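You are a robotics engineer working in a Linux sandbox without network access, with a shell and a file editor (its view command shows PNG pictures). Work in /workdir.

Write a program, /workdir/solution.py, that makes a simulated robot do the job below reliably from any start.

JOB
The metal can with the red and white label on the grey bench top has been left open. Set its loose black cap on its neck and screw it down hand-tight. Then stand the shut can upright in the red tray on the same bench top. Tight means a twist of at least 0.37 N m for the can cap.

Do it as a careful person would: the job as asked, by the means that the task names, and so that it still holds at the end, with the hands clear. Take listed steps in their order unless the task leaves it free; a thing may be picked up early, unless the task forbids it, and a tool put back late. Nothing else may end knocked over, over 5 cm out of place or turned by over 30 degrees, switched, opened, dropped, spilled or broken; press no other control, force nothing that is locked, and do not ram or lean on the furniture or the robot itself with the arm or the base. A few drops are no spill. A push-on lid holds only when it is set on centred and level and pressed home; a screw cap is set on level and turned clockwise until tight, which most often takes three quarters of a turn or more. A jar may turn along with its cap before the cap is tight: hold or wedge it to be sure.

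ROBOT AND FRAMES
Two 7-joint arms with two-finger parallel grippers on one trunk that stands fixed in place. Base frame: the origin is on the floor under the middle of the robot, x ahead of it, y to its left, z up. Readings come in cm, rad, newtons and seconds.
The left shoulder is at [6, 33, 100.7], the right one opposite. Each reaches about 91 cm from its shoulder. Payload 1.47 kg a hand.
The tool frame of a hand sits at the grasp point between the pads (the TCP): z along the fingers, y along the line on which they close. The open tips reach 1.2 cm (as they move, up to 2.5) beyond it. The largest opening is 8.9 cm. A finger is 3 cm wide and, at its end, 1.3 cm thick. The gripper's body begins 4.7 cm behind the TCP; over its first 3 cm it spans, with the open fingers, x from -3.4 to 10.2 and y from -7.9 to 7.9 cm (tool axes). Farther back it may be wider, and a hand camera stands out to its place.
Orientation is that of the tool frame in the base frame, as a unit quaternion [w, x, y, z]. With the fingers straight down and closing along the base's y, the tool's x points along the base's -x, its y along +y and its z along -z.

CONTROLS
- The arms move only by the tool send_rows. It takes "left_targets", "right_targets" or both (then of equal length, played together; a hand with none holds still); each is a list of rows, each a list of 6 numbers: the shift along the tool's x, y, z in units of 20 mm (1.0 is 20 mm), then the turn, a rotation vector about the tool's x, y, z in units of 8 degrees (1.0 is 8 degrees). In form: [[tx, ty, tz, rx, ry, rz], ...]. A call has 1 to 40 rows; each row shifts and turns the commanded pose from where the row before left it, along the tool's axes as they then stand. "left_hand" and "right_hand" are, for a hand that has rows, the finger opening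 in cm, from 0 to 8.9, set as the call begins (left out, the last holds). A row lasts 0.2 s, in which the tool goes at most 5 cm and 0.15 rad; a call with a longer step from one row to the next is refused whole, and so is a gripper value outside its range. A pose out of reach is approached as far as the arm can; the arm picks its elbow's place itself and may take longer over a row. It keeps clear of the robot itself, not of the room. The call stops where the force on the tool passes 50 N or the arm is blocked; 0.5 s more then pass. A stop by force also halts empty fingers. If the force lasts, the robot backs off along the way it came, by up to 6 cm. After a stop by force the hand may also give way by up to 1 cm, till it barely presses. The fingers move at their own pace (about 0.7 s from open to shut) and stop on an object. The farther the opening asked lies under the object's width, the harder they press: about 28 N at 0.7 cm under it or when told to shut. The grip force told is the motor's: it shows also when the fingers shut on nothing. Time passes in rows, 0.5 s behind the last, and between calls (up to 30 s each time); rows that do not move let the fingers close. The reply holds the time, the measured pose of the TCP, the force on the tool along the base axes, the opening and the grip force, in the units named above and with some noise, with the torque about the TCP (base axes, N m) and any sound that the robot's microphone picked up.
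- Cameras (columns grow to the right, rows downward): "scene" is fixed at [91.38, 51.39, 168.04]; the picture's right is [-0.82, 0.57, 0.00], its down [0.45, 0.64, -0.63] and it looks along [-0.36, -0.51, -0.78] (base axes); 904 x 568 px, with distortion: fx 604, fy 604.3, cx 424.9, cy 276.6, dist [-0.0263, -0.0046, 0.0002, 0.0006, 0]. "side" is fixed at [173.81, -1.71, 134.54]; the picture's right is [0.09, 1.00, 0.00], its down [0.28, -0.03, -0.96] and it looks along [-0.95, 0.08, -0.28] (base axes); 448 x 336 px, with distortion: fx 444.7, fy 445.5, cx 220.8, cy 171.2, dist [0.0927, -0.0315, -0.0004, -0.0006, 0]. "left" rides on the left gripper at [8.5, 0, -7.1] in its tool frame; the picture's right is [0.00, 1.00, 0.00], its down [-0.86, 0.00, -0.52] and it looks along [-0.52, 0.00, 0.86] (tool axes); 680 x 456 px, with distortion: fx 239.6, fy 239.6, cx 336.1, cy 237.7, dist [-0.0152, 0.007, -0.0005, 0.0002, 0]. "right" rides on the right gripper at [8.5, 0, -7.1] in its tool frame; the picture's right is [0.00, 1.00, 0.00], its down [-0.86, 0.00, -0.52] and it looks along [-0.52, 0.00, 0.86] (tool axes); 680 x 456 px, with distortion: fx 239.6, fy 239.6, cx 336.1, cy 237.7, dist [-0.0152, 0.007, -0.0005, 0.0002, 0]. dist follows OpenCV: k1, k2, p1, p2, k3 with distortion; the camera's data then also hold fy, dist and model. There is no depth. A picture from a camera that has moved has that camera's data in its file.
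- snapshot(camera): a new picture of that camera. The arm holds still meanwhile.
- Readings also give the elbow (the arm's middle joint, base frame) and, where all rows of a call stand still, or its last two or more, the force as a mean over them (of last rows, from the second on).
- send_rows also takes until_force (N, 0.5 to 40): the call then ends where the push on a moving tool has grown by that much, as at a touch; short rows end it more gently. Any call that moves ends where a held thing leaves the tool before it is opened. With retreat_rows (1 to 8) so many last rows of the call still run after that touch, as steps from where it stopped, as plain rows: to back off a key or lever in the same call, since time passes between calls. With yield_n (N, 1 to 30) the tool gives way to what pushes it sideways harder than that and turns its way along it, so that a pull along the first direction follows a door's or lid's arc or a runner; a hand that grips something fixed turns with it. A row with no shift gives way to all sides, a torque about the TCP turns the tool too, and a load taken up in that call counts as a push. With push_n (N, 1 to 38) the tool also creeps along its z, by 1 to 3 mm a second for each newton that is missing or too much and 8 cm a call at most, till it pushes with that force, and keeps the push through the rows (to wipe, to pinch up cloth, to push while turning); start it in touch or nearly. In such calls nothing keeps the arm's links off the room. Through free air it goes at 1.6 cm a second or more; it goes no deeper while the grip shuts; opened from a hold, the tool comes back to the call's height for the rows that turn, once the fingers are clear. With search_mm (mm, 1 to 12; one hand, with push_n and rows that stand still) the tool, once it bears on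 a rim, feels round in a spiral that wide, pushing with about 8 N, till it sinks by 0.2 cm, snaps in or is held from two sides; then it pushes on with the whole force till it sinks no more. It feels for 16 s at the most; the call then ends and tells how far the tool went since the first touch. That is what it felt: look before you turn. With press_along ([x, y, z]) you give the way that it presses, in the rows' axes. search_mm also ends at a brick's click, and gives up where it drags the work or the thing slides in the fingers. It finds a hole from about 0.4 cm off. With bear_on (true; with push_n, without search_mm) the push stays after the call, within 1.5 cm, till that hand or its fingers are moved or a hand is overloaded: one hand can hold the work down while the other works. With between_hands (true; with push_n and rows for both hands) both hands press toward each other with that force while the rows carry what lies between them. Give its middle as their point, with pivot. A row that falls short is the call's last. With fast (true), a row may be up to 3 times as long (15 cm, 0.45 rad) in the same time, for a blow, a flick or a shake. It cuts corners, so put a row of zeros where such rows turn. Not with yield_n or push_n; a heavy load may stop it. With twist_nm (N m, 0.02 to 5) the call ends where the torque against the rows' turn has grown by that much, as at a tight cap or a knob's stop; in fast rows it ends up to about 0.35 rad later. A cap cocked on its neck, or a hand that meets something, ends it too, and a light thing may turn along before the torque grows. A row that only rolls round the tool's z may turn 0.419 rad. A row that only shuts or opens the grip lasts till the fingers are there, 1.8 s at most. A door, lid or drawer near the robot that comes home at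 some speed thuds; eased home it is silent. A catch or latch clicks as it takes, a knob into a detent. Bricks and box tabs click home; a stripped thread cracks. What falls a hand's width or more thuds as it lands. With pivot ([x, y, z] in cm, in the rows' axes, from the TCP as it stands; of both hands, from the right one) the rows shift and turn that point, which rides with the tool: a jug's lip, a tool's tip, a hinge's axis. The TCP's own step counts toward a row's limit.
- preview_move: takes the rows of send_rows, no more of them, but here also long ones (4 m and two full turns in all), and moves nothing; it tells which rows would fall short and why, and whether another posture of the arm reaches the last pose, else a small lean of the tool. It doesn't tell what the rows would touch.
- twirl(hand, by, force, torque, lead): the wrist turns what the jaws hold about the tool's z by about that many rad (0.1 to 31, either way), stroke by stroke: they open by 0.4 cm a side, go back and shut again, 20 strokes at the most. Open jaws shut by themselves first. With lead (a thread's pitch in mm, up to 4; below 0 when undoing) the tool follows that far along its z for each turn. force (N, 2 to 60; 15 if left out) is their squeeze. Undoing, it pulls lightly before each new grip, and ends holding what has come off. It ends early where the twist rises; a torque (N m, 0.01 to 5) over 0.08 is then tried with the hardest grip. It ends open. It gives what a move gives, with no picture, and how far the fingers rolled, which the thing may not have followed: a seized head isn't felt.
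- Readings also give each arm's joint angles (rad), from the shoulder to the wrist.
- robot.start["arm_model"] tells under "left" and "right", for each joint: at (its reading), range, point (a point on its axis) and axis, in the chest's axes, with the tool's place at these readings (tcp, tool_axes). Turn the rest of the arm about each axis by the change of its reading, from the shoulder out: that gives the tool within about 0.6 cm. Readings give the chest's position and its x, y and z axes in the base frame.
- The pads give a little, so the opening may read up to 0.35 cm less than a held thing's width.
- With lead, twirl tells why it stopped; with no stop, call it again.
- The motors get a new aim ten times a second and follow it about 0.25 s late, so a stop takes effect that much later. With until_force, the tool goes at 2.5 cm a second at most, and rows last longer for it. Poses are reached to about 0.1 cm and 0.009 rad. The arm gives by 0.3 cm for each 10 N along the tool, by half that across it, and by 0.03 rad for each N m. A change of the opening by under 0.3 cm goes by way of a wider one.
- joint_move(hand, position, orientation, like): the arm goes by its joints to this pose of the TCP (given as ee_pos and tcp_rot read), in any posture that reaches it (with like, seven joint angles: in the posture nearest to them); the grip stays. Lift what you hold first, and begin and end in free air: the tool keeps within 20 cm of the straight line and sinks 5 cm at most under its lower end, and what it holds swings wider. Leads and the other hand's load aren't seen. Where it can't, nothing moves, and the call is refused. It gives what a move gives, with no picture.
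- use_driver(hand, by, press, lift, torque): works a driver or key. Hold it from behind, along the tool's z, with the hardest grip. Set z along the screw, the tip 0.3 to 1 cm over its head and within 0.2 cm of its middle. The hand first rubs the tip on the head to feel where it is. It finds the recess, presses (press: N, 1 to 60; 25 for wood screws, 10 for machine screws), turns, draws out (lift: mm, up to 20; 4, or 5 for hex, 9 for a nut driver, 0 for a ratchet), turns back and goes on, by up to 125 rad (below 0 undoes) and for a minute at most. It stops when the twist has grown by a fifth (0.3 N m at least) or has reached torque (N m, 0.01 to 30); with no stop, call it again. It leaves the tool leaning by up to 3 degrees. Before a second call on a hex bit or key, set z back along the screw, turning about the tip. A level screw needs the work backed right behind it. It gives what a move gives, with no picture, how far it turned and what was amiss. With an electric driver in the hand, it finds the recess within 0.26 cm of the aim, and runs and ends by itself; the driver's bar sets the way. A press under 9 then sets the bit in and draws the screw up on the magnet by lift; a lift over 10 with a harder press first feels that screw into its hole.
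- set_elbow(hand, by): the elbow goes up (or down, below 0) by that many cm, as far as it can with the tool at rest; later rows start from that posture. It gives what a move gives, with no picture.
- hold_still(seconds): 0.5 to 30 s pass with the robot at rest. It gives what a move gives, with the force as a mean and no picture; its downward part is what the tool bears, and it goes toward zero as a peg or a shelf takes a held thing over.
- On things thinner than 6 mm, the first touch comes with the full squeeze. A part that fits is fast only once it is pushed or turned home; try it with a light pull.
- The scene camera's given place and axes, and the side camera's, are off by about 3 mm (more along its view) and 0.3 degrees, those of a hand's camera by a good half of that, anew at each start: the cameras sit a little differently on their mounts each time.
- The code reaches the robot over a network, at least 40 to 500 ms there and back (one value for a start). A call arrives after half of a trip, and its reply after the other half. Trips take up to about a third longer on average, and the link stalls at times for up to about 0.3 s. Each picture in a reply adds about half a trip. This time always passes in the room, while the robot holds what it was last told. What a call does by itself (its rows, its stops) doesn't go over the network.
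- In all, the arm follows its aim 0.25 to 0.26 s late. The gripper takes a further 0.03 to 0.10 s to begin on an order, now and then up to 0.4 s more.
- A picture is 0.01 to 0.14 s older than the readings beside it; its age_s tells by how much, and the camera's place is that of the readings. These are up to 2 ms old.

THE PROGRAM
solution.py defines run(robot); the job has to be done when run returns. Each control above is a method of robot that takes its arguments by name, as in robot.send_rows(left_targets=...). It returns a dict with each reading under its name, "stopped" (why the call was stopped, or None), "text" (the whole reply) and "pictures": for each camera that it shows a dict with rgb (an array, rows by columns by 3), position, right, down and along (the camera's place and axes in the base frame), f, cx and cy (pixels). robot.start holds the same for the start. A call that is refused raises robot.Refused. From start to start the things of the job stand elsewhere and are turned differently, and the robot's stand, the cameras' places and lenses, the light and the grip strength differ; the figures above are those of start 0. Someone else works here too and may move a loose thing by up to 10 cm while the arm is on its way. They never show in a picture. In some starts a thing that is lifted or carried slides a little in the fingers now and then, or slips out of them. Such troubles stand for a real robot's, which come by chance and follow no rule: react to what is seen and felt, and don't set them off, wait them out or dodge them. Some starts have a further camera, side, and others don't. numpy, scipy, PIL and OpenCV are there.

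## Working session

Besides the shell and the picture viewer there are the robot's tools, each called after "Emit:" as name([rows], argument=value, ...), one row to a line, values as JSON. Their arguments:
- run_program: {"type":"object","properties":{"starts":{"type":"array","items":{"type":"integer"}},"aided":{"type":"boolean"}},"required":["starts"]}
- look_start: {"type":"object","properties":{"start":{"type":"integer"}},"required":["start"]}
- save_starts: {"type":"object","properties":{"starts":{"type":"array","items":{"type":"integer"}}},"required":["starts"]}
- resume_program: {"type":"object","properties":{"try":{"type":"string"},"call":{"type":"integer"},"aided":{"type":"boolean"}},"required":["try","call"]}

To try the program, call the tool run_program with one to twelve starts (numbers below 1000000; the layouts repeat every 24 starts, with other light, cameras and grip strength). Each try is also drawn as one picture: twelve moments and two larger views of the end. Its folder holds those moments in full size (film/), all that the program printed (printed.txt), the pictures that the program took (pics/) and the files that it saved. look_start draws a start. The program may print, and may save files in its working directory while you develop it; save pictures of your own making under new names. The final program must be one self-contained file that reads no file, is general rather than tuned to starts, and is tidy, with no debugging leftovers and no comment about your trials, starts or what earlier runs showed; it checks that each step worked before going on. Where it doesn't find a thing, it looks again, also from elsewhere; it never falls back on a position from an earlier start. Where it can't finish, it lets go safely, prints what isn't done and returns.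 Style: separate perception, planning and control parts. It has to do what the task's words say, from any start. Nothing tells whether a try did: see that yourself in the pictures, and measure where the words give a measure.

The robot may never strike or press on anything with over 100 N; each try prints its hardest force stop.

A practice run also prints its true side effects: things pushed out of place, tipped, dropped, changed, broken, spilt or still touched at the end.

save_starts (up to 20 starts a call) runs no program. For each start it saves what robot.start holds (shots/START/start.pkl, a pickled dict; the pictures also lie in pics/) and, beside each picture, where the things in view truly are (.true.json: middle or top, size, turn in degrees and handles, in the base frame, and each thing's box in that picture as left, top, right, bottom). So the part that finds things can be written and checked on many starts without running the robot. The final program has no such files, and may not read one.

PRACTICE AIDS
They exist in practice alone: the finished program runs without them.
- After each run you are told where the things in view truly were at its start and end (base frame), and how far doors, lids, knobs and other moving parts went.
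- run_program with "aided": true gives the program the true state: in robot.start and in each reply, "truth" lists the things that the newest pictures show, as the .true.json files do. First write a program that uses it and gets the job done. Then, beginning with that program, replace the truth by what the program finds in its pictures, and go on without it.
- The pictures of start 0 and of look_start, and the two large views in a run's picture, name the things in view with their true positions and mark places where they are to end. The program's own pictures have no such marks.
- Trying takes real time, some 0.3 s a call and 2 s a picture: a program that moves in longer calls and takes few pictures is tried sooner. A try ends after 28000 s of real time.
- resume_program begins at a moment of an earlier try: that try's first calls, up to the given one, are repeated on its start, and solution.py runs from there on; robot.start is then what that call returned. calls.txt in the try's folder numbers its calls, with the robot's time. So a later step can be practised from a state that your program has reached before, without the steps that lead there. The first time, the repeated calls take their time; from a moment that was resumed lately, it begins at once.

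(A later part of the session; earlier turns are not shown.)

```bash
cd /workdir; ls; ls dev; wc -l dev/p*.py; ls runs | tail -20
```

```text
dev
pics
runs
shots
solution.py
start0
summ.py
base.py
brief.sh
build.sh
debug.py
dl.py
ds.py
exp1.py
exp10.py
exp11.py
exp12.py
exp13.py
exp2.py
exp3.py
exp4.py
exp5.py
exp6.py
exp7.py
exp8.py
exp9.py
fing.py
jumps.py
layouts.pkl
load.py
p0_head.py
p1_see.py
p2_find.py
p2_find.v1
p2_find.v2
p3_plan.py
p3_plan.v1
p3_plan.v2
p4_control.py
p4_control.v2
prof.py
reach.py
sheet.py
t1.py
t_cal.py
t_find.py
t_find2.py
t_k.py
t_plan.py
t_survey.py
t_v.py
v1.py
v2.py
v3.py
v4.py
v5.py
v6.py
   54 dev/p0_head.py
  127 dev/p1_see.py
  328 dev/p2_find.py
  294 dev/p3_plan.py
  396 dev/p4_control.py
   33 dev/prof.py
 1232 total
018_start5
018_start6
018_start7
018_start8
018_start9
019_start0
020_start5
021_start0
022_start11
022_start12
022_start14
022_start15
022_start16
022_start17
022_start18
022_start19
022_start20
022_start21
022_start23
022_start3
```

```bash
cd /workdir/dev; cat p0_head.py p1_see.py p2_find.py
```

```text
"""Screw the loose cap onto the can, then stand the can in the red tray.

The left hand holds the can on the bench, where the right hand can reach its neck from straight
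above; the right hand sets the cap on and screws it tight; the left hand then carries the can to
the tray. The scene is surveyed anew between the steps, and the next step follows from what is seen.

Lengths are in cm, in the base frame; angles are in degrees.
"""
from dataclasses import dataclass, replace

import cv2
import numpy as np
from scipy import ndimage
from scipy.optimize import least_squares
from scipy.spatial.transform import Rotation

# ----------------------------------------------------------------------------- things and robot

CAN_RADIUS, CAN_HEIGHT, SHUT_HEIGHT = 4.0, 16.8, 17.2
COLLAR_RADIUS, NECK_RADIUS, MOUTH_RADIUS = 2.15, 1.83, 1.6
CAP_RADIUS, CAP_HEIGHT = 2.1, 1.6
# Profiles of the round things: the radius and the height of each edge.
BODY_PROFILE = [(CAN_RADIUS, 0.6), (CAN_RADIUS, 11.6), (NECK_RADIUS, 15.0)]
NECK_PROFILE = [(NECK_RADIUS, 15.2), (NECK_RADIUS, CAN_HEIGHT)]
CAP_PROFILE = [(2.06, 0.0), (2.06, 1.4), (1.9, CAP_HEIGHT)]
SHUT_TOP_PROFILE = [(COLLAR_RADIUS, 14.95), (2.06, SHUT_HEIGHT - 0.2), (1.9, SHUT_HEIGHT)]
TRAY_HALF, TRAY_FOOT_HALF, TRAY_HEIGHT = (12.0, 8.0), (11.3, 7.3), 8.5

USUAL_BENCH_HEIGHT = 80.0                     # first guess; the height is then measured
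BENCH_AREA = ((42.0, 104.0), (-62.0, 72.0))   # x and y ranges searched for things

OPEN, HALF_OPEN = 8.9, 6.2          # finger openings
TIP_REACH, PAD_HALF_WIDTH = 2.35, 1.5   # of a finger that is shut on the cap or the neck
CLEARANCE = 1.3                     # kept under a thing that is carried
TIGHT_TORQUE, AIMED_TORQUE = 0.37, 0.6  # N m

UP = np.array([0.0, 0.0, 1.0])


def unit(heading):
    """The level unit vector with this heading."""
    angle = np.radians(heading)
    return np.stack([np.cos(angle), np.sin(angle), 0.0 * angle], -1)


def heading_of(vector):
    return np.degrees(np.arctan2(vector[1], vector[0]))


def apart(a, b):
    """Distance between two places, seen from above."""
    return float(np.hypot(a[0] - b[0], a[1] - b[1]))


# ----------------------------------------------------------------------------------- perception

class View:
    """A picture with the place and the lens of its camera."""

    def __init__(self, picture, position=None, axes=None):
        self.rgb = np.ascontiguousarray(picture["rgb"])
        self.position = np.asarray(picture["position"] if position is None else position, float)
        self.axes = np.array([picture[k] for k in ("right", "down", "along")] if axes is None else axes)
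        self.focal = np.array([picture["f"], picture.get("fy", picture["f"])], float)
        self.centre = np.array([picture["cx"], picture["cy"]], float)
        self.distortion = np.asarray(picture.get("dist", np.zeros(5)), float)
        colour = self.rgb.astype(np.float32)
        self.grey = cv2.GaussianBlur(colour, (0, 0), 0.6).max(2)   # red counts as bright
        self.shade = np.log(self.grey + 25.0)
        red = colour[..., 0]
        self.redness = cv2.GaussianBlur((red - colour[..., 1:].max(2)) / (red + 10.0), (0, 0), 0.8)

    def project(self, points):
        local = (np.asarray(points, float) - self.position) @ self.axes.T
        depth = np.maximum(local[..., 2], 1e-3)
        x, y = np.clip(local[..., 0] / depth, -2, 2), np.clip(local[..., 1] / depth, -2, 2)
        k1, k2, p1, p2, k3 = self.distortion
        r2 = x * x + y * y
        near = np.minimum(r2, 3.2)
        gain = 1 + near * (k1 + near * (k2 + near * k3))
        u = x * gain + 2 * p1 * x * y + p2 * (r2 + 2 * x * x)
        v = y * gain + 2 * p2 * x * y + p1 * (r2 + 2 * y * y)
        return np.stack([u, v], -1) * self.focal + self.centre

    def shows(self, pixels, margin=2):
        height, width = self.grey.shape
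        return ((pixels >= margin) & (pixels <= [width - 1 - margin, height - 1 - margin])).all(-1)

    @staticmethod
    def sample(image, pixels):
        pixels = pixels.astype(np.float32)
        return cv2.remap(image, pixels[..., 0], pixels[..., 1], cv2.INTER_LINEAR,
                         borderMode=cv2.BORDER_REPLICATE)


@dataclass
class Outline:
    """Points on an edge of a model, with directions along it and out of the thing."""
    points: np.ndarray
    along: np.ndarray
    outward: np.ndarray
    contrast: int = 1        # 1: brighter outside, -1: darker outside, 0: either
    image: str = "shade"
    least_step: float = 0.02  # change per pixel that counts as an edge


def find_edge_points(view, outline, reach):
    """For each outline point: the nearby edge's pixel, the normal there, and if there is one."""
    pixels = view.project(outline.points)
    tangent = view.project(outline.points + 0.02 * outline.along) - pixels
    normal = np.stack([tangent[:, 1], -tangent[:, 0]], -1)
    normal /= np.linalg.norm(normal, axis=1, keepdims=True) + 1e-9
    outward = view.project(outline.points + 0.02 * outline.outward) - pixels
    normal *= np.where((outward * normal).sum(1) < 0, -1, 1)[:, None]
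    offsets = np.arange(-reach - 1, reach + 1.01, 0.5)
    lines = pixels[:, None] + offsets[:, None] * normal[:, None]
    profile = view.sample(getattr(view, outline.image), lines)
    slope = (profile[:, 2:] - profile[:, :-2])
    slope = slope * outline.contrast if outline.contrast else np.abs(slope)
    offsets = offsets[2:-2]
    before, here, after = slope[:, :-2], slope[:, 1:-1], slope[:, 2:]
    peaks = np.where((here >= before) & (here > after), here, 0.0)
    best = (peaks * (1 - 0.5 * (offsets / reach) ** 2)).argmax(1)
    row = np.arange(len(pixels))
    a, b, c = before[row, best], here[row, best], after[row, best]
    shift = offsets[best] + 0.25 * np.clip((c - a) / np.maximum(2 * b - a - c, 1e-6), -1, 1)
    found = (peaks[row, best] > outline.least_step) & view.shows(pixels)
    return pixels + shift[:, None] * normal, normal, found


def fit_outlines(views, model, guess, spread, reaches=(5, 3, 2, 2), tolerance=1.0):
    """Fits the parameters of model(parameters, view) -> outlines to the edges in the views.

    spread tells how far each parameter may be from its guess. Returns the parameters and, for
    each view and outline, the share of the outline that lies on an edge.
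    """
    guess = np.asarray(guess, float)
    parameters = guess.copy()

    def misses(values, edges):
        return [[((view.project(outline.points) - pixels) * normal).sum(1)
                 for outline, (pixels, normal, _) in zip(model(values, view), found)]
                for view, found in zip(views, edges)]

    for reach in reaches:
        edges = [[find_edge_points(view, outline, reach) for outline in model(parameters, view)]
                 for view in views]
        valid = np.concatenate([found for row in edges for _, _, found in row])

        def flat(values):
            return np.concatenate([miss for row in misses(values, edges) for miss in row])[valid]

        miss = flat(parameters)
        jacobian = np.stack([(flat(parameters + step) - miss) / 0.01
                             for step in 0.01 * np.eye(len(guess))], -1)
        prior = np.diag(1.0 / np.asarray(spread, float) ** 2)
        change = np.zeros(len(guess))
        for scale in np.geomspace(reach, 0.25 * reach, 6):
            weighted = jacobian.T / (1 + ((miss + jacobian @ change) / scale) ** 2) ** 2
            change = -np.linalg.solve(weighted @ jacobian + prior,
                                      weighted @ miss + prior @ (parameters - guess))
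        parameters = parameters + change
    support = []
    for view, view_misses, view_edges in zip(views, misses(parameters, edges), edges):
        distance = np.linalg.norm(model(parameters, view)[0].points.mean(0) - view.position)
        slack = max(tolerance, 0.12 * view.focal[0] / distance)
        support.append([np.mean(found & (np.abs(miss) < slack))
                        for miss, (_, _, found) in zip(view_misses, view_edges)])
    return parameters, np.array(support)


def segment(a, b, outward, count=12, **looks):
    a, b = np.asarray(a, float), np.asarray(b, float)
    along = np.tile((b - a) / np.linalg.norm(b - a), (count, 1))
    return Outline(np.linspace(a, b, count), along, np.tile(outward, (count, 1)), **looks)


def arc(centre, radius, headings, **looks):
    return Outline(centre + radius * unit(headings), unit(headings + 90), unit(headings), **looks)


def ring(centre, radius, height):
    return centre + radius * unit(np.arange(0, 360, 10.0)) + height * UP


def silhouette(view, corners, count=60, **looks):
    """The outline of the convex body that these points span."""
    pixels = view.project(corners)
    order = cv2.convexHull(pixels.astype(np.float32), returnPoints=False).ravel()
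    order = np.append(order, order[0])
    way = np.append(0, np.cumsum(np.linalg.norm(np.diff(pixels[order], axis=0), axis=1)))
    stops = (np.arange(count) + 0.5) / count * way[-1]
    points = np.stack([np.interp(stops, way, corners[order, i]) for i in range(3)], -1)
    side = np.clip(np.searchsorted(way, stops), 1, len(order) - 1)
    along = corners[order[side]] - corners[order[side - 1]]
    along /= np.linalg.norm(along, axis=1, keepdims=True) + 1e-9
    return Outline(points, along, points - corners.mean(0), **looks)


def fit_body(views, outlines_at, guess, spread, reaches=(3, 2, 2)):
    """Fits a body's place; outlines_at(place, view) gives its outlines. Returns place, support."""
    place = np.asarray(guess, float)
    for reach in reaches:
        drawn = {view: outlines_at(place, view) for view in views}

        def shifted(values, view):
            return [replace(o, points=o.points + (values - place)) for o in drawn[view]]

        place, support = fit_outlines(views, shifted, place, spread, (reach,))
    return place, support


def camera_mount(picture, hand_position, hand_rotation):
    """A hand camera's place and axes in the tool frame, set right by where it sees the open fingers."""
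    finger_edges = [((0.99, 4.5, 1.11), (-1.21, 4.5, 1.11), (0, 0, 1)),
                    ((-1.53, 4.5, 0.64), (-1.55, 4.5, -1.86), (-1, 0, 0)),
                    ((1.39, 5.28, 0.94), (1.39, 5.28, -0.26), (0, 1, 0)),
                    ((1.39, 4.85, 1.15), (1.39, 5.2, 1.15), (0, 0, 1)),
                    ((1.39, 5.37, -0.86), (1.39, 5.38, -2.56), (0, 1, 0))]
    view = View(picture)
    view.position = (view.position - hand_position) @ hand_rotation
    view.axes = view.axes @ hand_rotation

    def fingers(offset, _):
        return [segment(a * side - offset, b * side - offset, outward * side, least_step=0.05)
                for side in np.array([[1, 1, 1], [1, -1, 1]]) for a, b, outward in finger_edges]

    offset, support = fit_outlines([view], fingers, np.zeros(3), [0.3] * 3, (12, 6, 3, 3))
    return view.position + offset * (support.mean() > 0.7), view.axes


class Map:
    """A level grid onto which pictures are drawn as if seen from straight above."""

    def __init__(self, step, near=None, radius=5.0):
        area = BENCH_AREA if near is None else [(c - radius, c + radius) for c in near[:2]]
        self.step = step
        self.x, self.y = np.meshgrid(*[np.arange(*span, step) for span in area], indexing="ij")

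    def draw(self, view, image, height):
        """The image as it falls on the plane at that height, and where the view covers it."""
        pixels = view.project(np.stack([self.x, self.y, np.full_like(self.x, height)], -1))
        return view.sample(image, pixels), view.shows(pixels)

    def kernel_axes(self, radius):
        cells = int(radius / self.step) + 1
        return np.mgrid[-cells:cells + 1, -cells:cells + 1] * self.step

    def peaks(self, score, count, height):
        tops = np.flatnonzero((score == ndimage.maximum_filter(score, int(2 / self.step) + 1))
                              & (score > 0))
        tops = tops[np.argsort(-score.flat[tops])[:count]]
        return [np.array([self.x.flat[i], self.y.flat[i], height]) for i in tops]


def dark_discs(view, radius, height, near, count=6):
    """Likely middles of a level disc of that radius and height that is darker than its border."""
    grid = Map(0.12, near)
    shade, covered = grid.draw(view, view.shade, height)
    slope_x, slope_y = np.gradient(shade, grid.step)
    weight = covered / (np.hypot(slope_x, slope_y) + 0.3).astype(np.float32)
    x, y = grid.kernel_axes(radius + 0.5)
    distance = np.hypot(x, y) + 1e-9
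    border = np.exp(-((distance - radius + 0.05) / 0.1) ** 2)
    border /= border.sum() * distance
    match = cv2.filter2D(slope_x * weight, -1, border * x) + cv2.filter2D(slope_y * weight, -1, border * y)
    return grid.peaks(match, count, height)


def turned_body(foot, profile):
    return np.vstack([ring(foot, radius, height) for radius, height in profile])


def covered(view, corners, points):
    """Which of the points lie, in the picture, within the outline of a convex body."""
    hull = cv2.convexHull(view.project(corners).astype(np.float32))
    return np.array([cv2.pointPolygonTest(hull, tuple(pixel), True) > -1 for pixel in view.project(points)])


def near_side(view, centre, spread=50):
    return heading_of(view.position - centre) + np.linspace(-spread, spread, 21)


def can_body_outline(foot, view, top):
    """The outline of the can's body, as far as its top, given by a profile, doesn't hide it."""
    body = silhouette(view, turned_body(foot, BODY_PROFILE), contrast=0, least_step=0.015)
    free = ~covered(view, turned_body(foot, top), body.points)
    return replace(body, points=body.points[free], along=body.along[free], outward=body.outward[free])


def cap_outlines(foot, view):
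    return [silhouette(view, turned_body(foot, CAP_PROFILE), least_step=0.06)]


def open_can_outlines(foot, view):
    top, all_round = foot + CAN_HEIGHT * UP, np.arange(0, 360, 6.0)
    return [arc(top, MOUTH_RADIUS, all_round, least_step=0.03),
            arc(top, NECK_RADIUS + 0.04, all_round, contrast=-1),
            can_body_outline(foot, view, NECK_PROFILE)]


def open_can_side_outlines(foot, view):
    neck = silhouette(view, turned_body(foot, NECK_PROFILE), 40, contrast=0)
    upper = neck.points[:, 2] > foot[2] + NECK_PROFILE[0][1] + 0.05
    return [replace(neck, points=neck.points[upper], along=neck.along[upper], outward=neck.outward[upper]),
            can_body_outline(foot, view, NECK_PROFILE)]


def shut_can_outlines(foot, view):
    return [silhouette(view, turned_body(foot, SHUT_TOP_PROFILE), least_step=0.04),
            can_body_outline(foot, view, SHUT_TOP_PROFILE)]


def brightness(view, points):
    return float(np.median(view.sample(view.grey, view.project(points)[None])))


def wall_brightness(view, foot, radius, height):
    return brightness(view, foot + radius * unit(near_side(view, foot)) + height * UP)


def neck_brightness(view, foot):
    """How bright the can is where the cap goes, relative to its shoulder; None from straight above."""
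    if apart(view.position, foot) < 0.25 * (view.position[2] - foot[2] - CAN_HEIGHT):
        return None
    return wall_brightness(view, foot, 1.95, 16.1) / wall_brightness(view, foot, 3.0, 13.4)


def looks_black(view, foot):
    inside = min(wall_brightness(view, foot, CAP_RADIUS, 0.7), brightness(view, ring(foot, 1, CAP_HEIGHT)))
    return inside < 0.6 * brightness(view, ring(foot, CAP_RADIUS + 2.5, 0))


def looks_open(view, foot):
    mouth = brightness(view, ring(foot, 0.7, CAN_HEIGHT)) / brightness(view, ring(foot, 1.72, CAN_HEIGHT))
    return mouth < 0.8 and (neck_brightness(view, foot) or 1) > 0.4


def looks_shut(view, foot):
    return (neck_brightness(view, foot) or 0) < 0.45


@dataclass
class Looks:
    """How a thing is recognised: by a dark disc near its top, its outlines and its shades."""
    disc_radius: float
    disc_height: float
    outlines: object
    shades: object
    least_support: float


LOOSE_CAP = Looks(CAP_RADIUS, 1.0, cap_outlines, looks_black, 0.65)
OPEN_CAN = Looks(MOUTH_RADIUS, CAN_HEIGHT, open_can_outlines, looks_open, 0.5)
SHUT_CAN = Looks(CAP_RADIUS + 0.1, 16.2, shut_can_outlines, looks_shut, 0.55)


def sightings(view, looks, floor, near):
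    """The places at which one view seems to show the thing, each with its support."""
    for disc in dark_discs(view, looks.disc_radius, floor + looks.disc_height, near):
        reach = max(3, round(0.6 * view.focal[0] / np.linalg.norm(disc - view.position)))
        foot, support = fit_body([view], looks.outlines, disc - looks.disc_height * UP,
                                 [1, 1, 0.01], (reach, 3, 2))
        if support.mean() > looks.least_support and looks.shades(view, foot):
            yield foot, support.mean()


def find_thing(views, looks, floor, near=None):
    """The middle of the thing's foot, which stands at the height floor, or None.

    Where there is more than one view, at least two have to agree.
    """
    seen = [list(sightings(view, looks, floor, near)) for view in views]
    groups = [[max(close, key=lambda sighting: sighting[1]) for others in seen
               if (close := [other for other in others if apart(other[0], foot) < 1.5])]
              for own in seen for foot, _ in own]
    groups = [group for group in groups if len(group) >= min(2, len(views))]
    best = max(groups, key=lambda group: sum(support for _, support in group), default=None)
    return best and np.mean([foot for foot, _ in best], axis=0)


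def refine_can_from_side(view, guess, shut):
    """The can's place as seen from beside it, or None if it isn't near the guess."""
    foot, support = fit_body([view], shut_can_outlines if shut else open_can_side_outlines, guess,
                             [0.3, 0.3, 0.01], (8, 5, 3, 2))
    return foot if support.mean() > 0.45 else None


def cap_foot_height(view, expected):
    """The height of the foot of a cap between upright fingers, told by its far top edge, or None."""
    radius, height = CAP_PROFILE[-1]
    far_side = heading_of(expected - view.position) + np.arange(-48, 49, 4.0)

    def outlines(rise, _):
        return [arc(expected + (height + rise[0]) * UP, radius, far_side, least_step=0.04)]

    rise, support = fit_outlines([view], outlines, [0.0], [1.0], (24, 12, 6, 3))
    return expected[2] + rise[0] if support.min() > 0.6 else None


@dataclass
class Tray:
    centre: np.ndarray   # the middle of its foot
    heading: float       # of its long side

    def corners(self):
        along, across = unit(self.heading), unit(self.heading + 90)
        corners = []
        for (length, width), height in ((TRAY_FOOT_HALF, 0.0), (TRAY_HALF, TRAY_HEIGHT)):
            corners += [self.centre + i * (length - a) * along + j * (width - b) * across + height * UP
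                        for i in (-1, 1) for j in (-1, 1) for a, b in ((0, 0.7), (0.7, 0))]
        return np.array(corners)


def red_patch(views, bench):
    """The place and heading at which a tray would cover the most red, or None."""
    grid = Map(0.5)
    red = seen = 0.0
    for view in views:
        redness, covered = grid.draw(view, view.redness, bench + TRAY_HEIGHT)
        red, seen = red + covered * np.clip((redness - 0.3) / 0.25, 0, 1), seen + covered
    red = (red / np.maximum(seen, 1)).astype(np.float32)
    x, y = grid.kernel_axes(18)
    best, tray = 0.3, None
    for heading in range(0, 180, 5):
        c, s, _ = unit(heading)
        beyond = np.maximum(np.abs(c * x + s * y) - TRAY_HALF[0], np.abs(c * y - s * x) - TRAY_HALF[1])
        inside, around = beyond < 0, (beyond >= 0) & (beyond < 2)
        score = cv2.filter2D(red, -1, inside / inside.sum() - 0.3 * around / around.sum(),
                             borderType=cv2.BORDER_CONSTANT)
        if score.max() > best:
            best, tray = score.max(), Tray(grid.peaks(score, 1, bench)[0], heading)
    return tray


def find_tray(views, bench, last_seen=None, height_spread=0.05):
    def outlines(values, view):
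        corners = Tray(values[:3], values[3]).corners()
        return [silhouette(view, corners, 100, contrast=-1, image="redness", least_step=0.08)]

    fits = [fit_outlines(views, outlines, [*guess.centre, guess.heading], [2, 2, height_spread, 10],
                         (20, 12, 6, 4), tolerance=2.0)
            for guess in (red_patch(views, bench), last_seen) if guess is not None]
    values, support = max(fits, key=lambda fit: fit[1].sum(), default=(None, np.zeros(1)))
    return Tray(values[:3], values[3]) if support.max() > 0.35 else None


def tray_has_moved(view, tray):
    """Tells if a close view, which may show just a part of the rim, contradicts the tray's place."""
    def rim(values, _):
        sides = [(values[3] + 90 * turn, TRAY_HALF[turn % 2], TRAY_HALF[1 - turn % 2] - 1) for turn in range(4)]
        middles = [values[:3] + TRAY_HEIGHT * UP + out * unit(heading) for heading, out, _ in sides]
        return [segment(middle - half * unit(heading + 90), middle + half * unit(heading + 90),
                        unit(heading), 25, contrast=-1, image="redness", least_step=0.08)
                for middle, (heading, _, half) in zip(middles, sides)]

    expected = [*tray.centre, tray.heading]
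    if np.mean([view.shows(view.project(side.points), 20) for side in rim(np.array(expected), view)]) < 0.4:
        return False
    values, support = fit_outlines([view], rim, expected, [2, 2, 0.05, 5], (20, 12, 6, 4), tolerance=2.0)
    return support.mean() < 0.1 or apart(values, tray.centre) > 1.5


def find_front_edge(views, bench):
    """The x of the bench's near edge: the one line across that all views put in the same place."""
    grid = Map(0.25)
    votes = 0.0
    for view in views:
        colour, covered = grid.draw(view, np.log(view.rgb + np.float32(25)), bench)
        colour = cv2.GaussianBlur(colour, (0, 0), 1.0)
        colour = np.dstack([colour.mean(2), 3 * (colour[..., 1] - colour[..., 0])])
        step = np.gradient(colour, axis=0) * (covered & (np.abs(grid.y) < 45))[..., None]
        count = (step[..., 0] != 0).sum(1)
        strength = np.linalg.norm(np.clip(step, -0.02, 0.02).sum(1), axis=1) / np.maximum(count, 120)
        votes = votes + np.log(ndimage.maximum_filter1d(strength, 5) + 0.002)
    return float(grid.x[ndimage.gaussian_filter1d(votes, 1.5).argmax(), 0])


def find_bench_height(views):
    """The bench's height, from two views of the tray and of the open can, or None."""
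    tray = find_tray(views, USUAL_BENCH_HEIGHT, height_spread=5.0)
    can = tray and find_thing(views, OPEN_CAN, tray.centre[2])
    if can is None:
        return None
    foot, support = fit_body(views, open_can_outlines, can, [1, 1, 1], (8, 5, 3, 2))
    return foot[2] if np.sort(support.mean(1))[-2] > OPEN_CAN.least_support else None


@dataclass
class Scene:
    """What is on the bench. Places are those of the things' feet."""
    bench: float
    edge: float
    tray: Tray
    can: np.ndarray
    cap: np.ndarray = None   # None once it is on the can


def read_scene(views, bench, edge):
    """What the views show, or None if the tray, the can or its cap is missing."""
    tray = find_tray(views, bench)
    if tray is None:
        return None
    can = find_thing(views, OPEN_CAN, bench)
    if can is None:
        can = find_thing(views, SHUT_CAN, bench)
        return None if can is None else Scene(bench, edge, tray, can)
    cap = find_thing(views, LOOSE_CAP, bench)
    return None if cap is None else Scene(bench, edge, tray, can, cap)
```

```bash
cd /workdir/dev; cat p3_plan.py
```

```text
# ------------------------------------------------------------------------------------- planning

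def hand_rotation(heading, lean):
    """Fingers down (lean 0) to level (lean 90) toward heading, the camera on the outer side."""
    return Rotation.from_euler("ZYZ", [heading, 180 - lean, 180], degrees=True).as_matrix()


@dataclass
class Pose:
    position: np.ndarray
    heading: float
    lean: float = 0.0

    def shifted(self, back=0.0, up=0.0):
        fingers = hand_rotation(self.heading, self.lean)[:, 2]
        return replace(self, position=self.position - back * fingers + up * UP)


class Reach:
    """How far one arm can stretch, from the lengths of its links."""

    def __init__(self, start, side):
        model = start["arm_model"][side]
        points, tcp = np.array(model["point"]), np.array(model["tcp"])
        fingers = np.array(model["tool_axes"])[2]
        self.shoulder = points[0] @ np.array(start["chest axes"]) + start["chest position"]
        self.length = np.linalg.norm(points[3] - points[1]) + np.linalg.norm(points[5] - points[3])
        self.hand_length = (tcp - points[5]) @ fingers
        self.wrist_offset = np.linalg.norm(np.cross(tcp - points[5], fingers))

    def heading_to(self, place):
        return heading_of(place - self.shoulder)

    def spare(self, position, fingers=-UP):
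        """The stretch that is left with the TCP there and the fingers in that direction."""
        back = self.shoulder - position + self.hand_length * fingers
        across = np.linalg.norm(np.cross(back, fingers)) - self.wrist_offset
        return self.length - np.hypot(back @ fingers, across)


@dataclass
class Block:
    """An obstacle that rises from the bench; its plan is a rectangle, grown by a radius."""
    centre: np.ndarray
    height: float
    radius: float = 0.0
    half: tuple = (0.0, 0.0)
    heading: float = 0.0

    def distance(self, points):
        offset = points - self.centre
        plan = np.abs(offset @ np.array([unit(self.heading), unit(self.heading + 90)]).T) - self.half
        beside = np.linalg.norm(np.maximum(plan, 0), axis=-1) + np.minimum(plan.max(-1), 0)
        return np.maximum(beside - self.radius, offset[..., 2] - self.height)


def can_blocks(can):
    return [Block(can, 13.0, CAN_RADIUS), Block(can, 14.5, 3.1), Block(can, SHUT_HEIGHT, COLLAR_RADIUS)]


def cap_blocks(cap):
    return [] if cap is None else [Block(cap, CAP_HEIGHT, CAP_RADIUS)]


def tray_blocks(tray):
    return [Block(tray.centre, TRAY_HEIGHT, half=TRAY_HALF, heading=tray.heading)]


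def holding_hand_blocks(can, heading):
    return [Block(can - back * unit(heading), height, half=half, heading=heading)
            for back, height, half in ((0.0, 9.0, (1.6, 5.6)), (5.5, 10.0, (3.0, 7.9)),
                                       (17.0, 18.0, (12.5, 5.3)))]


def hand_points(opening):
    """Points that fill the gripper, in the tool frame."""
    inner, knuckle = opening / 2, min(7.9, opening / 2 + 4.1)
    boxes = [((-1.6, 1.6), (inner, inner + 1.3), (-3.0, 1.5)),   # finger
             ((-1.6, 1.6), (inner, knuckle), (-8.0, -3.0)),      # its linkage
             ((-3.7, 3.7), (0.0, 5.3), (-15.0, -4.7)),           # body
             ((-6.0, -3.7), (0.0, 2.2), (-12.5, -7.9)),          # box on the body
             ((3.7, 10.2), (0.0, 2.3), (-12.0, -4.7)),           # camera
             ((-4.5, 4.5), (0.0, 5.0), (-28.0, -15.0))]          # wrist
    half = np.vstack([np.stack(np.meshgrid(*[np.linspace(a, b, int((b - a) / 2.5) + 2) for a, b in box]),
                               -1).reshape(-1, 3) for box in boxes])
    return np.vstack([half, half * [1, -1, 1]])


HAND_POINTS = {opening: hand_points(opening) for opening in (OPEN, HALF_OPEN)}


def gap(points, blocks):
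    return min((float(block.distance(points).min()) for block in blocks), default=np.inf)


def hand_gap(positions, rotation, opening, blocks):
    return gap(np.array(positions)[:, None] + HAND_POINTS[opening] @ rotation.T, blocks)


@dataclass
class Grasp:
    side: str
    heading: float
    lean: float
    height: float        # of the TCP over the thing's foot
    short: float = 0.0   # by how much the TCP stays short of the thing's axis
    room: float = 0.0    # between the hand and what stands nearby

    @property
    def rotation(self):
        return hand_rotation(self.heading, self.lean)

    def pose(self, foot, back=0.0, up=0.0):
        position = foot + self.height * UP - self.short * unit(self.heading)
        return Pose(position, self.heading, self.lean).shifted(back, up)

    def position(self, foot, back=0.0, up=0.0):
        return self.pose(foot, back, up).position


def pinch(side, heading, lean, lowest):
    """A grasp from above in which the fingers' lowest corners come down to that height."""
    sine, cosine = np.sin(np.radians(lean)), np.cos(np.radians(lean))
    return Grasp(side, heading, lean, lowest + TIP_REACH * cosine + PAD_HALF_WIDTH * sine, 0.9 * sine)


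def best_of(scored, least_room):
    """The grasp with the highest score among those that leave that much room, or None."""
    roomy = [(grasp.room + score, grasp) for score, grasp in scored if grasp.room > least_room]
    return max(roomy, key=lambda pair: pair[0])[1] if roomy else None


class Planner:
    """Chooses grasps, places and ways."""

    LEAST_ROOM, AMPLE_ROOM, LEAST_SPARE = 1.2, 3.5, 1.0
    HOLD_HEIGHT, HOLD_LEAN, CAN_APPROACH = 7.0, 83.0, 10.0
    CARRY_HEIGHT, CARRY_LEANS = 10.2, (55, 60, 65, 70, 75, 80)
    TRAY_LIFT, BESIDE_TRAY = TRAY_HEIGHT + 2.5, 22.0
    CAP_CARRY_HEIGHT, CAP_HOVER_HEIGHT = 22.3, 20.8   # of the TCP over the bench

    def __init__(self, start):
        self.reach = {side: Reach(start, side) for side in ("left", "right")}

    def carry_grasp(self, scene, goal):
        """A grasp of the can's body with which a hand can take it to goal, or None."""
        into_tray, lift = in_tray(scene.tray, goal), self.carry_height(scene, goal)
        blocks, scored = tray_blocks(scene.tray) + cap_blocks(scene.cap), []
        for side, reach in self.reach.items():
            farther = max(scene.can, goal, key=lambda place: apart(place, reach.shoulder))
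            for lean in self.CARRY_LEANS[:2] if into_tray else self.CARRY_LEANS:
                for turn in range(-50, 51, 10):
                    grasp = Grasp(side, reach.heading_to(farther) + turn, lean, self.CARRY_HEIGHT, 0.6)
                    spare = min(reach.spare(grasp.position(place, up=up), grasp.rotation[:, 2])
                                for place in (scene.can, goal) for up in (0, lift))
                    if spare < self.LEAST_SPARE:
                        continue
                    way = [grasp.position(place, share * self.CAN_APPROACH) for share in (0.0, 0.5, 1.0)
                           for place in ([scene.can] if into_tray else [scene.can, goal])]
                    if not into_tray:
                        way += [grasp.position(place, up=lift) for place in np.linspace(scene.can, goal, 6)]
                    grasp.room = min(hand_gap(way, grasp.rotation, OPEN, blocks), self.LEAST_ROOM + 1)
                    across = abs(farther[1] - reach.shoulder[1])
                    scored.append((0.2 * min(spare, 6) - 0.02 * (abs(turn) + across) - 0.03 * lean, grasp))
        return best_of(scored, 0.4)

    def hold_grasp(self, scene, can, cap):
        """The left hand's grasp of the can's body from the side, or None."""
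        blocks = tray_blocks(scene.tray) + cap_blocks(cap)
        reach, scored = self.reach["left"], []
        for heading in range(-45, 1, 5):
            grasp = Grasp("left", heading, self.HOLD_LEAN, self.HOLD_HEIGHT)
            way = [grasp.position(can, share * self.CAN_APPROACH) for share in (0.0, 0.5, 1.0)]
            wrist = grasp.position(can, reach.hand_length)
            if reach.spare(way[0], grasp.rotation[:, 2]) > self.LEAST_SPARE and wrist[0] < scene.edge - 8:
                grasp.room = min(hand_gap(way, grasp.rotation, OPEN, blocks), self.AMPLE_ROOM)
                scored.append((-0.02 * abs(heading + 25), grasp))
        return best_of(scored, self.LEAST_ROOM)

    def raised(self, side, pose, height):
        """The pose lifted to that height, and drawn toward the shoulder as far as the reach asks."""
        reach, pose = self.reach[side], pose.shifted(up=height - pose.position[2])
        fingers = hand_rotation(pose.heading, pose.lean)[:, 2]
        while reach.spare(pose.position, fingers) < self.LEAST_SPARE:
            pose = replace(pose, position=pose.position - 0.25 * unit(reach.heading_to(pose.position)))
        return pose

    def overhead(self, place):
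        """The nearest to straight above a place that the upright right hand gets, higher than the can."""
        return self.raised("right", Pose(place, 0.0), place[2] + self.CAP_CARRY_HEIGHT).position

    def upright_cap_grasp(self, cap, blocks):
        """The right hand's grasp of the cap from straight above, or None."""
        reach, scored = self.reach["right"], []
        if reach.spare(cap + 6 * UP) < self.LEAST_SPARE:
            return None
        for turn in range(-135, 136, 15):
            grasp = pinch("right", reach.heading_to(cap) + turn, 0, 0.1)
            way = np.linspace(grasp.position(cap), self.overhead(cap), 3)
            grasp.room = min(hand_gap(way, grasp.rotation, HALF_OPEN, blocks), self.AMPLE_ROOM)
            scored.append((-0.003 * abs(turn), grasp))
        return best_of(scored, self.LEAST_ROOM)

    def shifting_cap_grasp(self, scene, goal):
        """A grasp, leaning if need be, with which a hand can take the cap to goal, or None."""
        blocks, scored = tray_blocks(scene.tray) + can_blocks(scene.can), []
        for side, reach in self.reach.items():
            for lean in (0, 15, 25, 35, 45):
                for turn in range(-135, 136, 15) if lean == 0 else range(-60, 61, 15):
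                    grasp = pinch(side, reach.heading_to(scene.cap) + turn, lean, 0.15)
                    way = [*np.linspace(grasp.position(scene.cap), grasp.position(goal), 4),
                           grasp.position(scene.cap, 6), grasp.position(goal, 6)]
                    if min(reach.spare(p + 2 * UP, grasp.rotation[:, 2]) for p in way) > self.LEAST_SPARE:
                        grasp.room = min(hand_gap(way, grasp.rotation, HALF_OPEN, blocks), self.AMPLE_ROOM)
                        scored.append((-0.003 * abs(turn) - 0.03 * lean, grasp))
        return best_of(scored, 0.7 * self.LEAST_ROOM)

    def work_room(self, scene, can, cap):
        """The least room that the hands have if the can is shut at this place; None if it can't be."""
        if self.reach["right"].spare(can + self.CAP_HOVER_HEIGHT * UP) < self.LEAST_SPARE:
            return None
        if cap is not None and apart(can, cap) < 10:
            return None
        hold = self.hold_grasp(scene, can, cap)
        if hold is None or cap is None:
            return hold and hold.room
        blocks = tray_blocks(scene.tray) + can_blocks(can) + holding_hand_blocks(can, hold.heading)
        pick = self.upright_cap_grasp(cap, blocks)
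        return pick and min(pick.room, hold.room)

    def work_place(self, scene, cap):
        """The best place for shutting the can with the cap lying there, or None."""
        best, best_score = None, -np.inf
        for depth in np.arange(CAN_RADIUS + 1, CAN_RADIUS + 8):
            for y in np.arange(-30.0, 10.0):
                place = np.array([scene.edge + depth, y, scene.bench])
                spare = self.reach["right"].spare(place + self.CAP_HOVER_HEIGHT * UP)
                score = 0.6 * min(depth, 8.0) + 0.5 * min(spare, 2.0) - 0.04 * apart(place, scene.can)
                if (score + self.AMPLE_ROOM < best_score or spare < self.LEAST_SPARE + 0.4
                        or gap(place, tray_blocks(scene.tray)) < CAN_RADIUS + 3):
                    continue
                room = self.work_room(scene, place, cap)
                if room and room > self.LEAST_ROOM + 0.5 and score + room > best_score:
                    best, best_score = place, score + room
        return best

    def parking_places(self, scene, work_place):
        """Places for the cap beside the work place, the nearest to the cap first."""
        places = [np.array([scene.edge + depth, work_place[1] - aside, scene.bench])
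                  for depth in (6.0, 8.0, 10.0) for aside in (16.0, 19.0, 22.0)]
        places = [place for place in places if self.reach["right"].spare(place + 6 * UP) > 2.0
                  and self.work_room(scene, work_place, place)]
        return sorted(places, key=lambda place: apart(place, scene.cap) - 1.5 * place[0])

    def free_place_for_can(self, scene):
        """A place near the can that leaves room round the cap, or None."""
        places = [scene.can + distance * unit(heading)
                  for distance in (4, 8, 12) for heading in range(0, 360, 20)]
        places = [place for place in places
                  if scene.edge + CAN_RADIUS + 2 < place[0] < max(scene.can[0], scene.edge + 20)
                  and gap(place, tray_blocks(scene.tray)) > CAN_RADIUS + 2]
        return max(places, key=lambda place: min(apart(place, scene.cap), 18.0)
                   - 0.1 * apart(place, scene.can), default=None)

    def carry_height(self, scene, goal):
        """How high the can has to be lifted to go straight to goal."""
        way = np.linspace(scene.can, goal, 30)

        def crosses(blocks):
            return gap(way, blocks) < min(CAN_RADIUS + 1.0, gap(scene.can, blocks) - 0.3)

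        if crosses(tray_blocks(scene.tray)):
            return self.TRAY_LIFT
        return CLEARANCE + CAP_HEIGHT * crosses(cap_blocks(scene.cap))

    def next_place_for_shut_can(self, scene):
        """The tray if the can stands beside it, else a place beside it, or None."""
        tray = scene.tray
        if apart(scene.can, tray.centre) < self.BESIDE_TRAY and self.carry_grasp(scene, tray.centre):
            return tray.centre
        places = [tray.centre + distance * unit(heading)
                  for distance in np.arange(14.0, self.BESIDE_TRAY - 1) for heading in range(100, 300, 10)]
        places = [place for place in places if place[0] > scene.edge + CAN_RADIUS + 2
                  and gap(place, tray_blocks(tray)) > CAN_RADIUS + 3]
        places.sort(key=lambda place: apart(place, tray.centre) + 0.2 * apart(place, scene.can)
                    - 0.5 * min(place[0] - scene.edge, 15) + self.carry_height(scene, place))
        return next((place for place in places if self.carry_grasp(scene, place)
                     and self.carry_grasp(replace(scene, can=place), tray.centre)), None)


def in_tray(tray, can):
    return tray_blocks(tray)[0].distance(can * [1, 1, 0]) < -(CAN_RADIUS - 1.0)
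```

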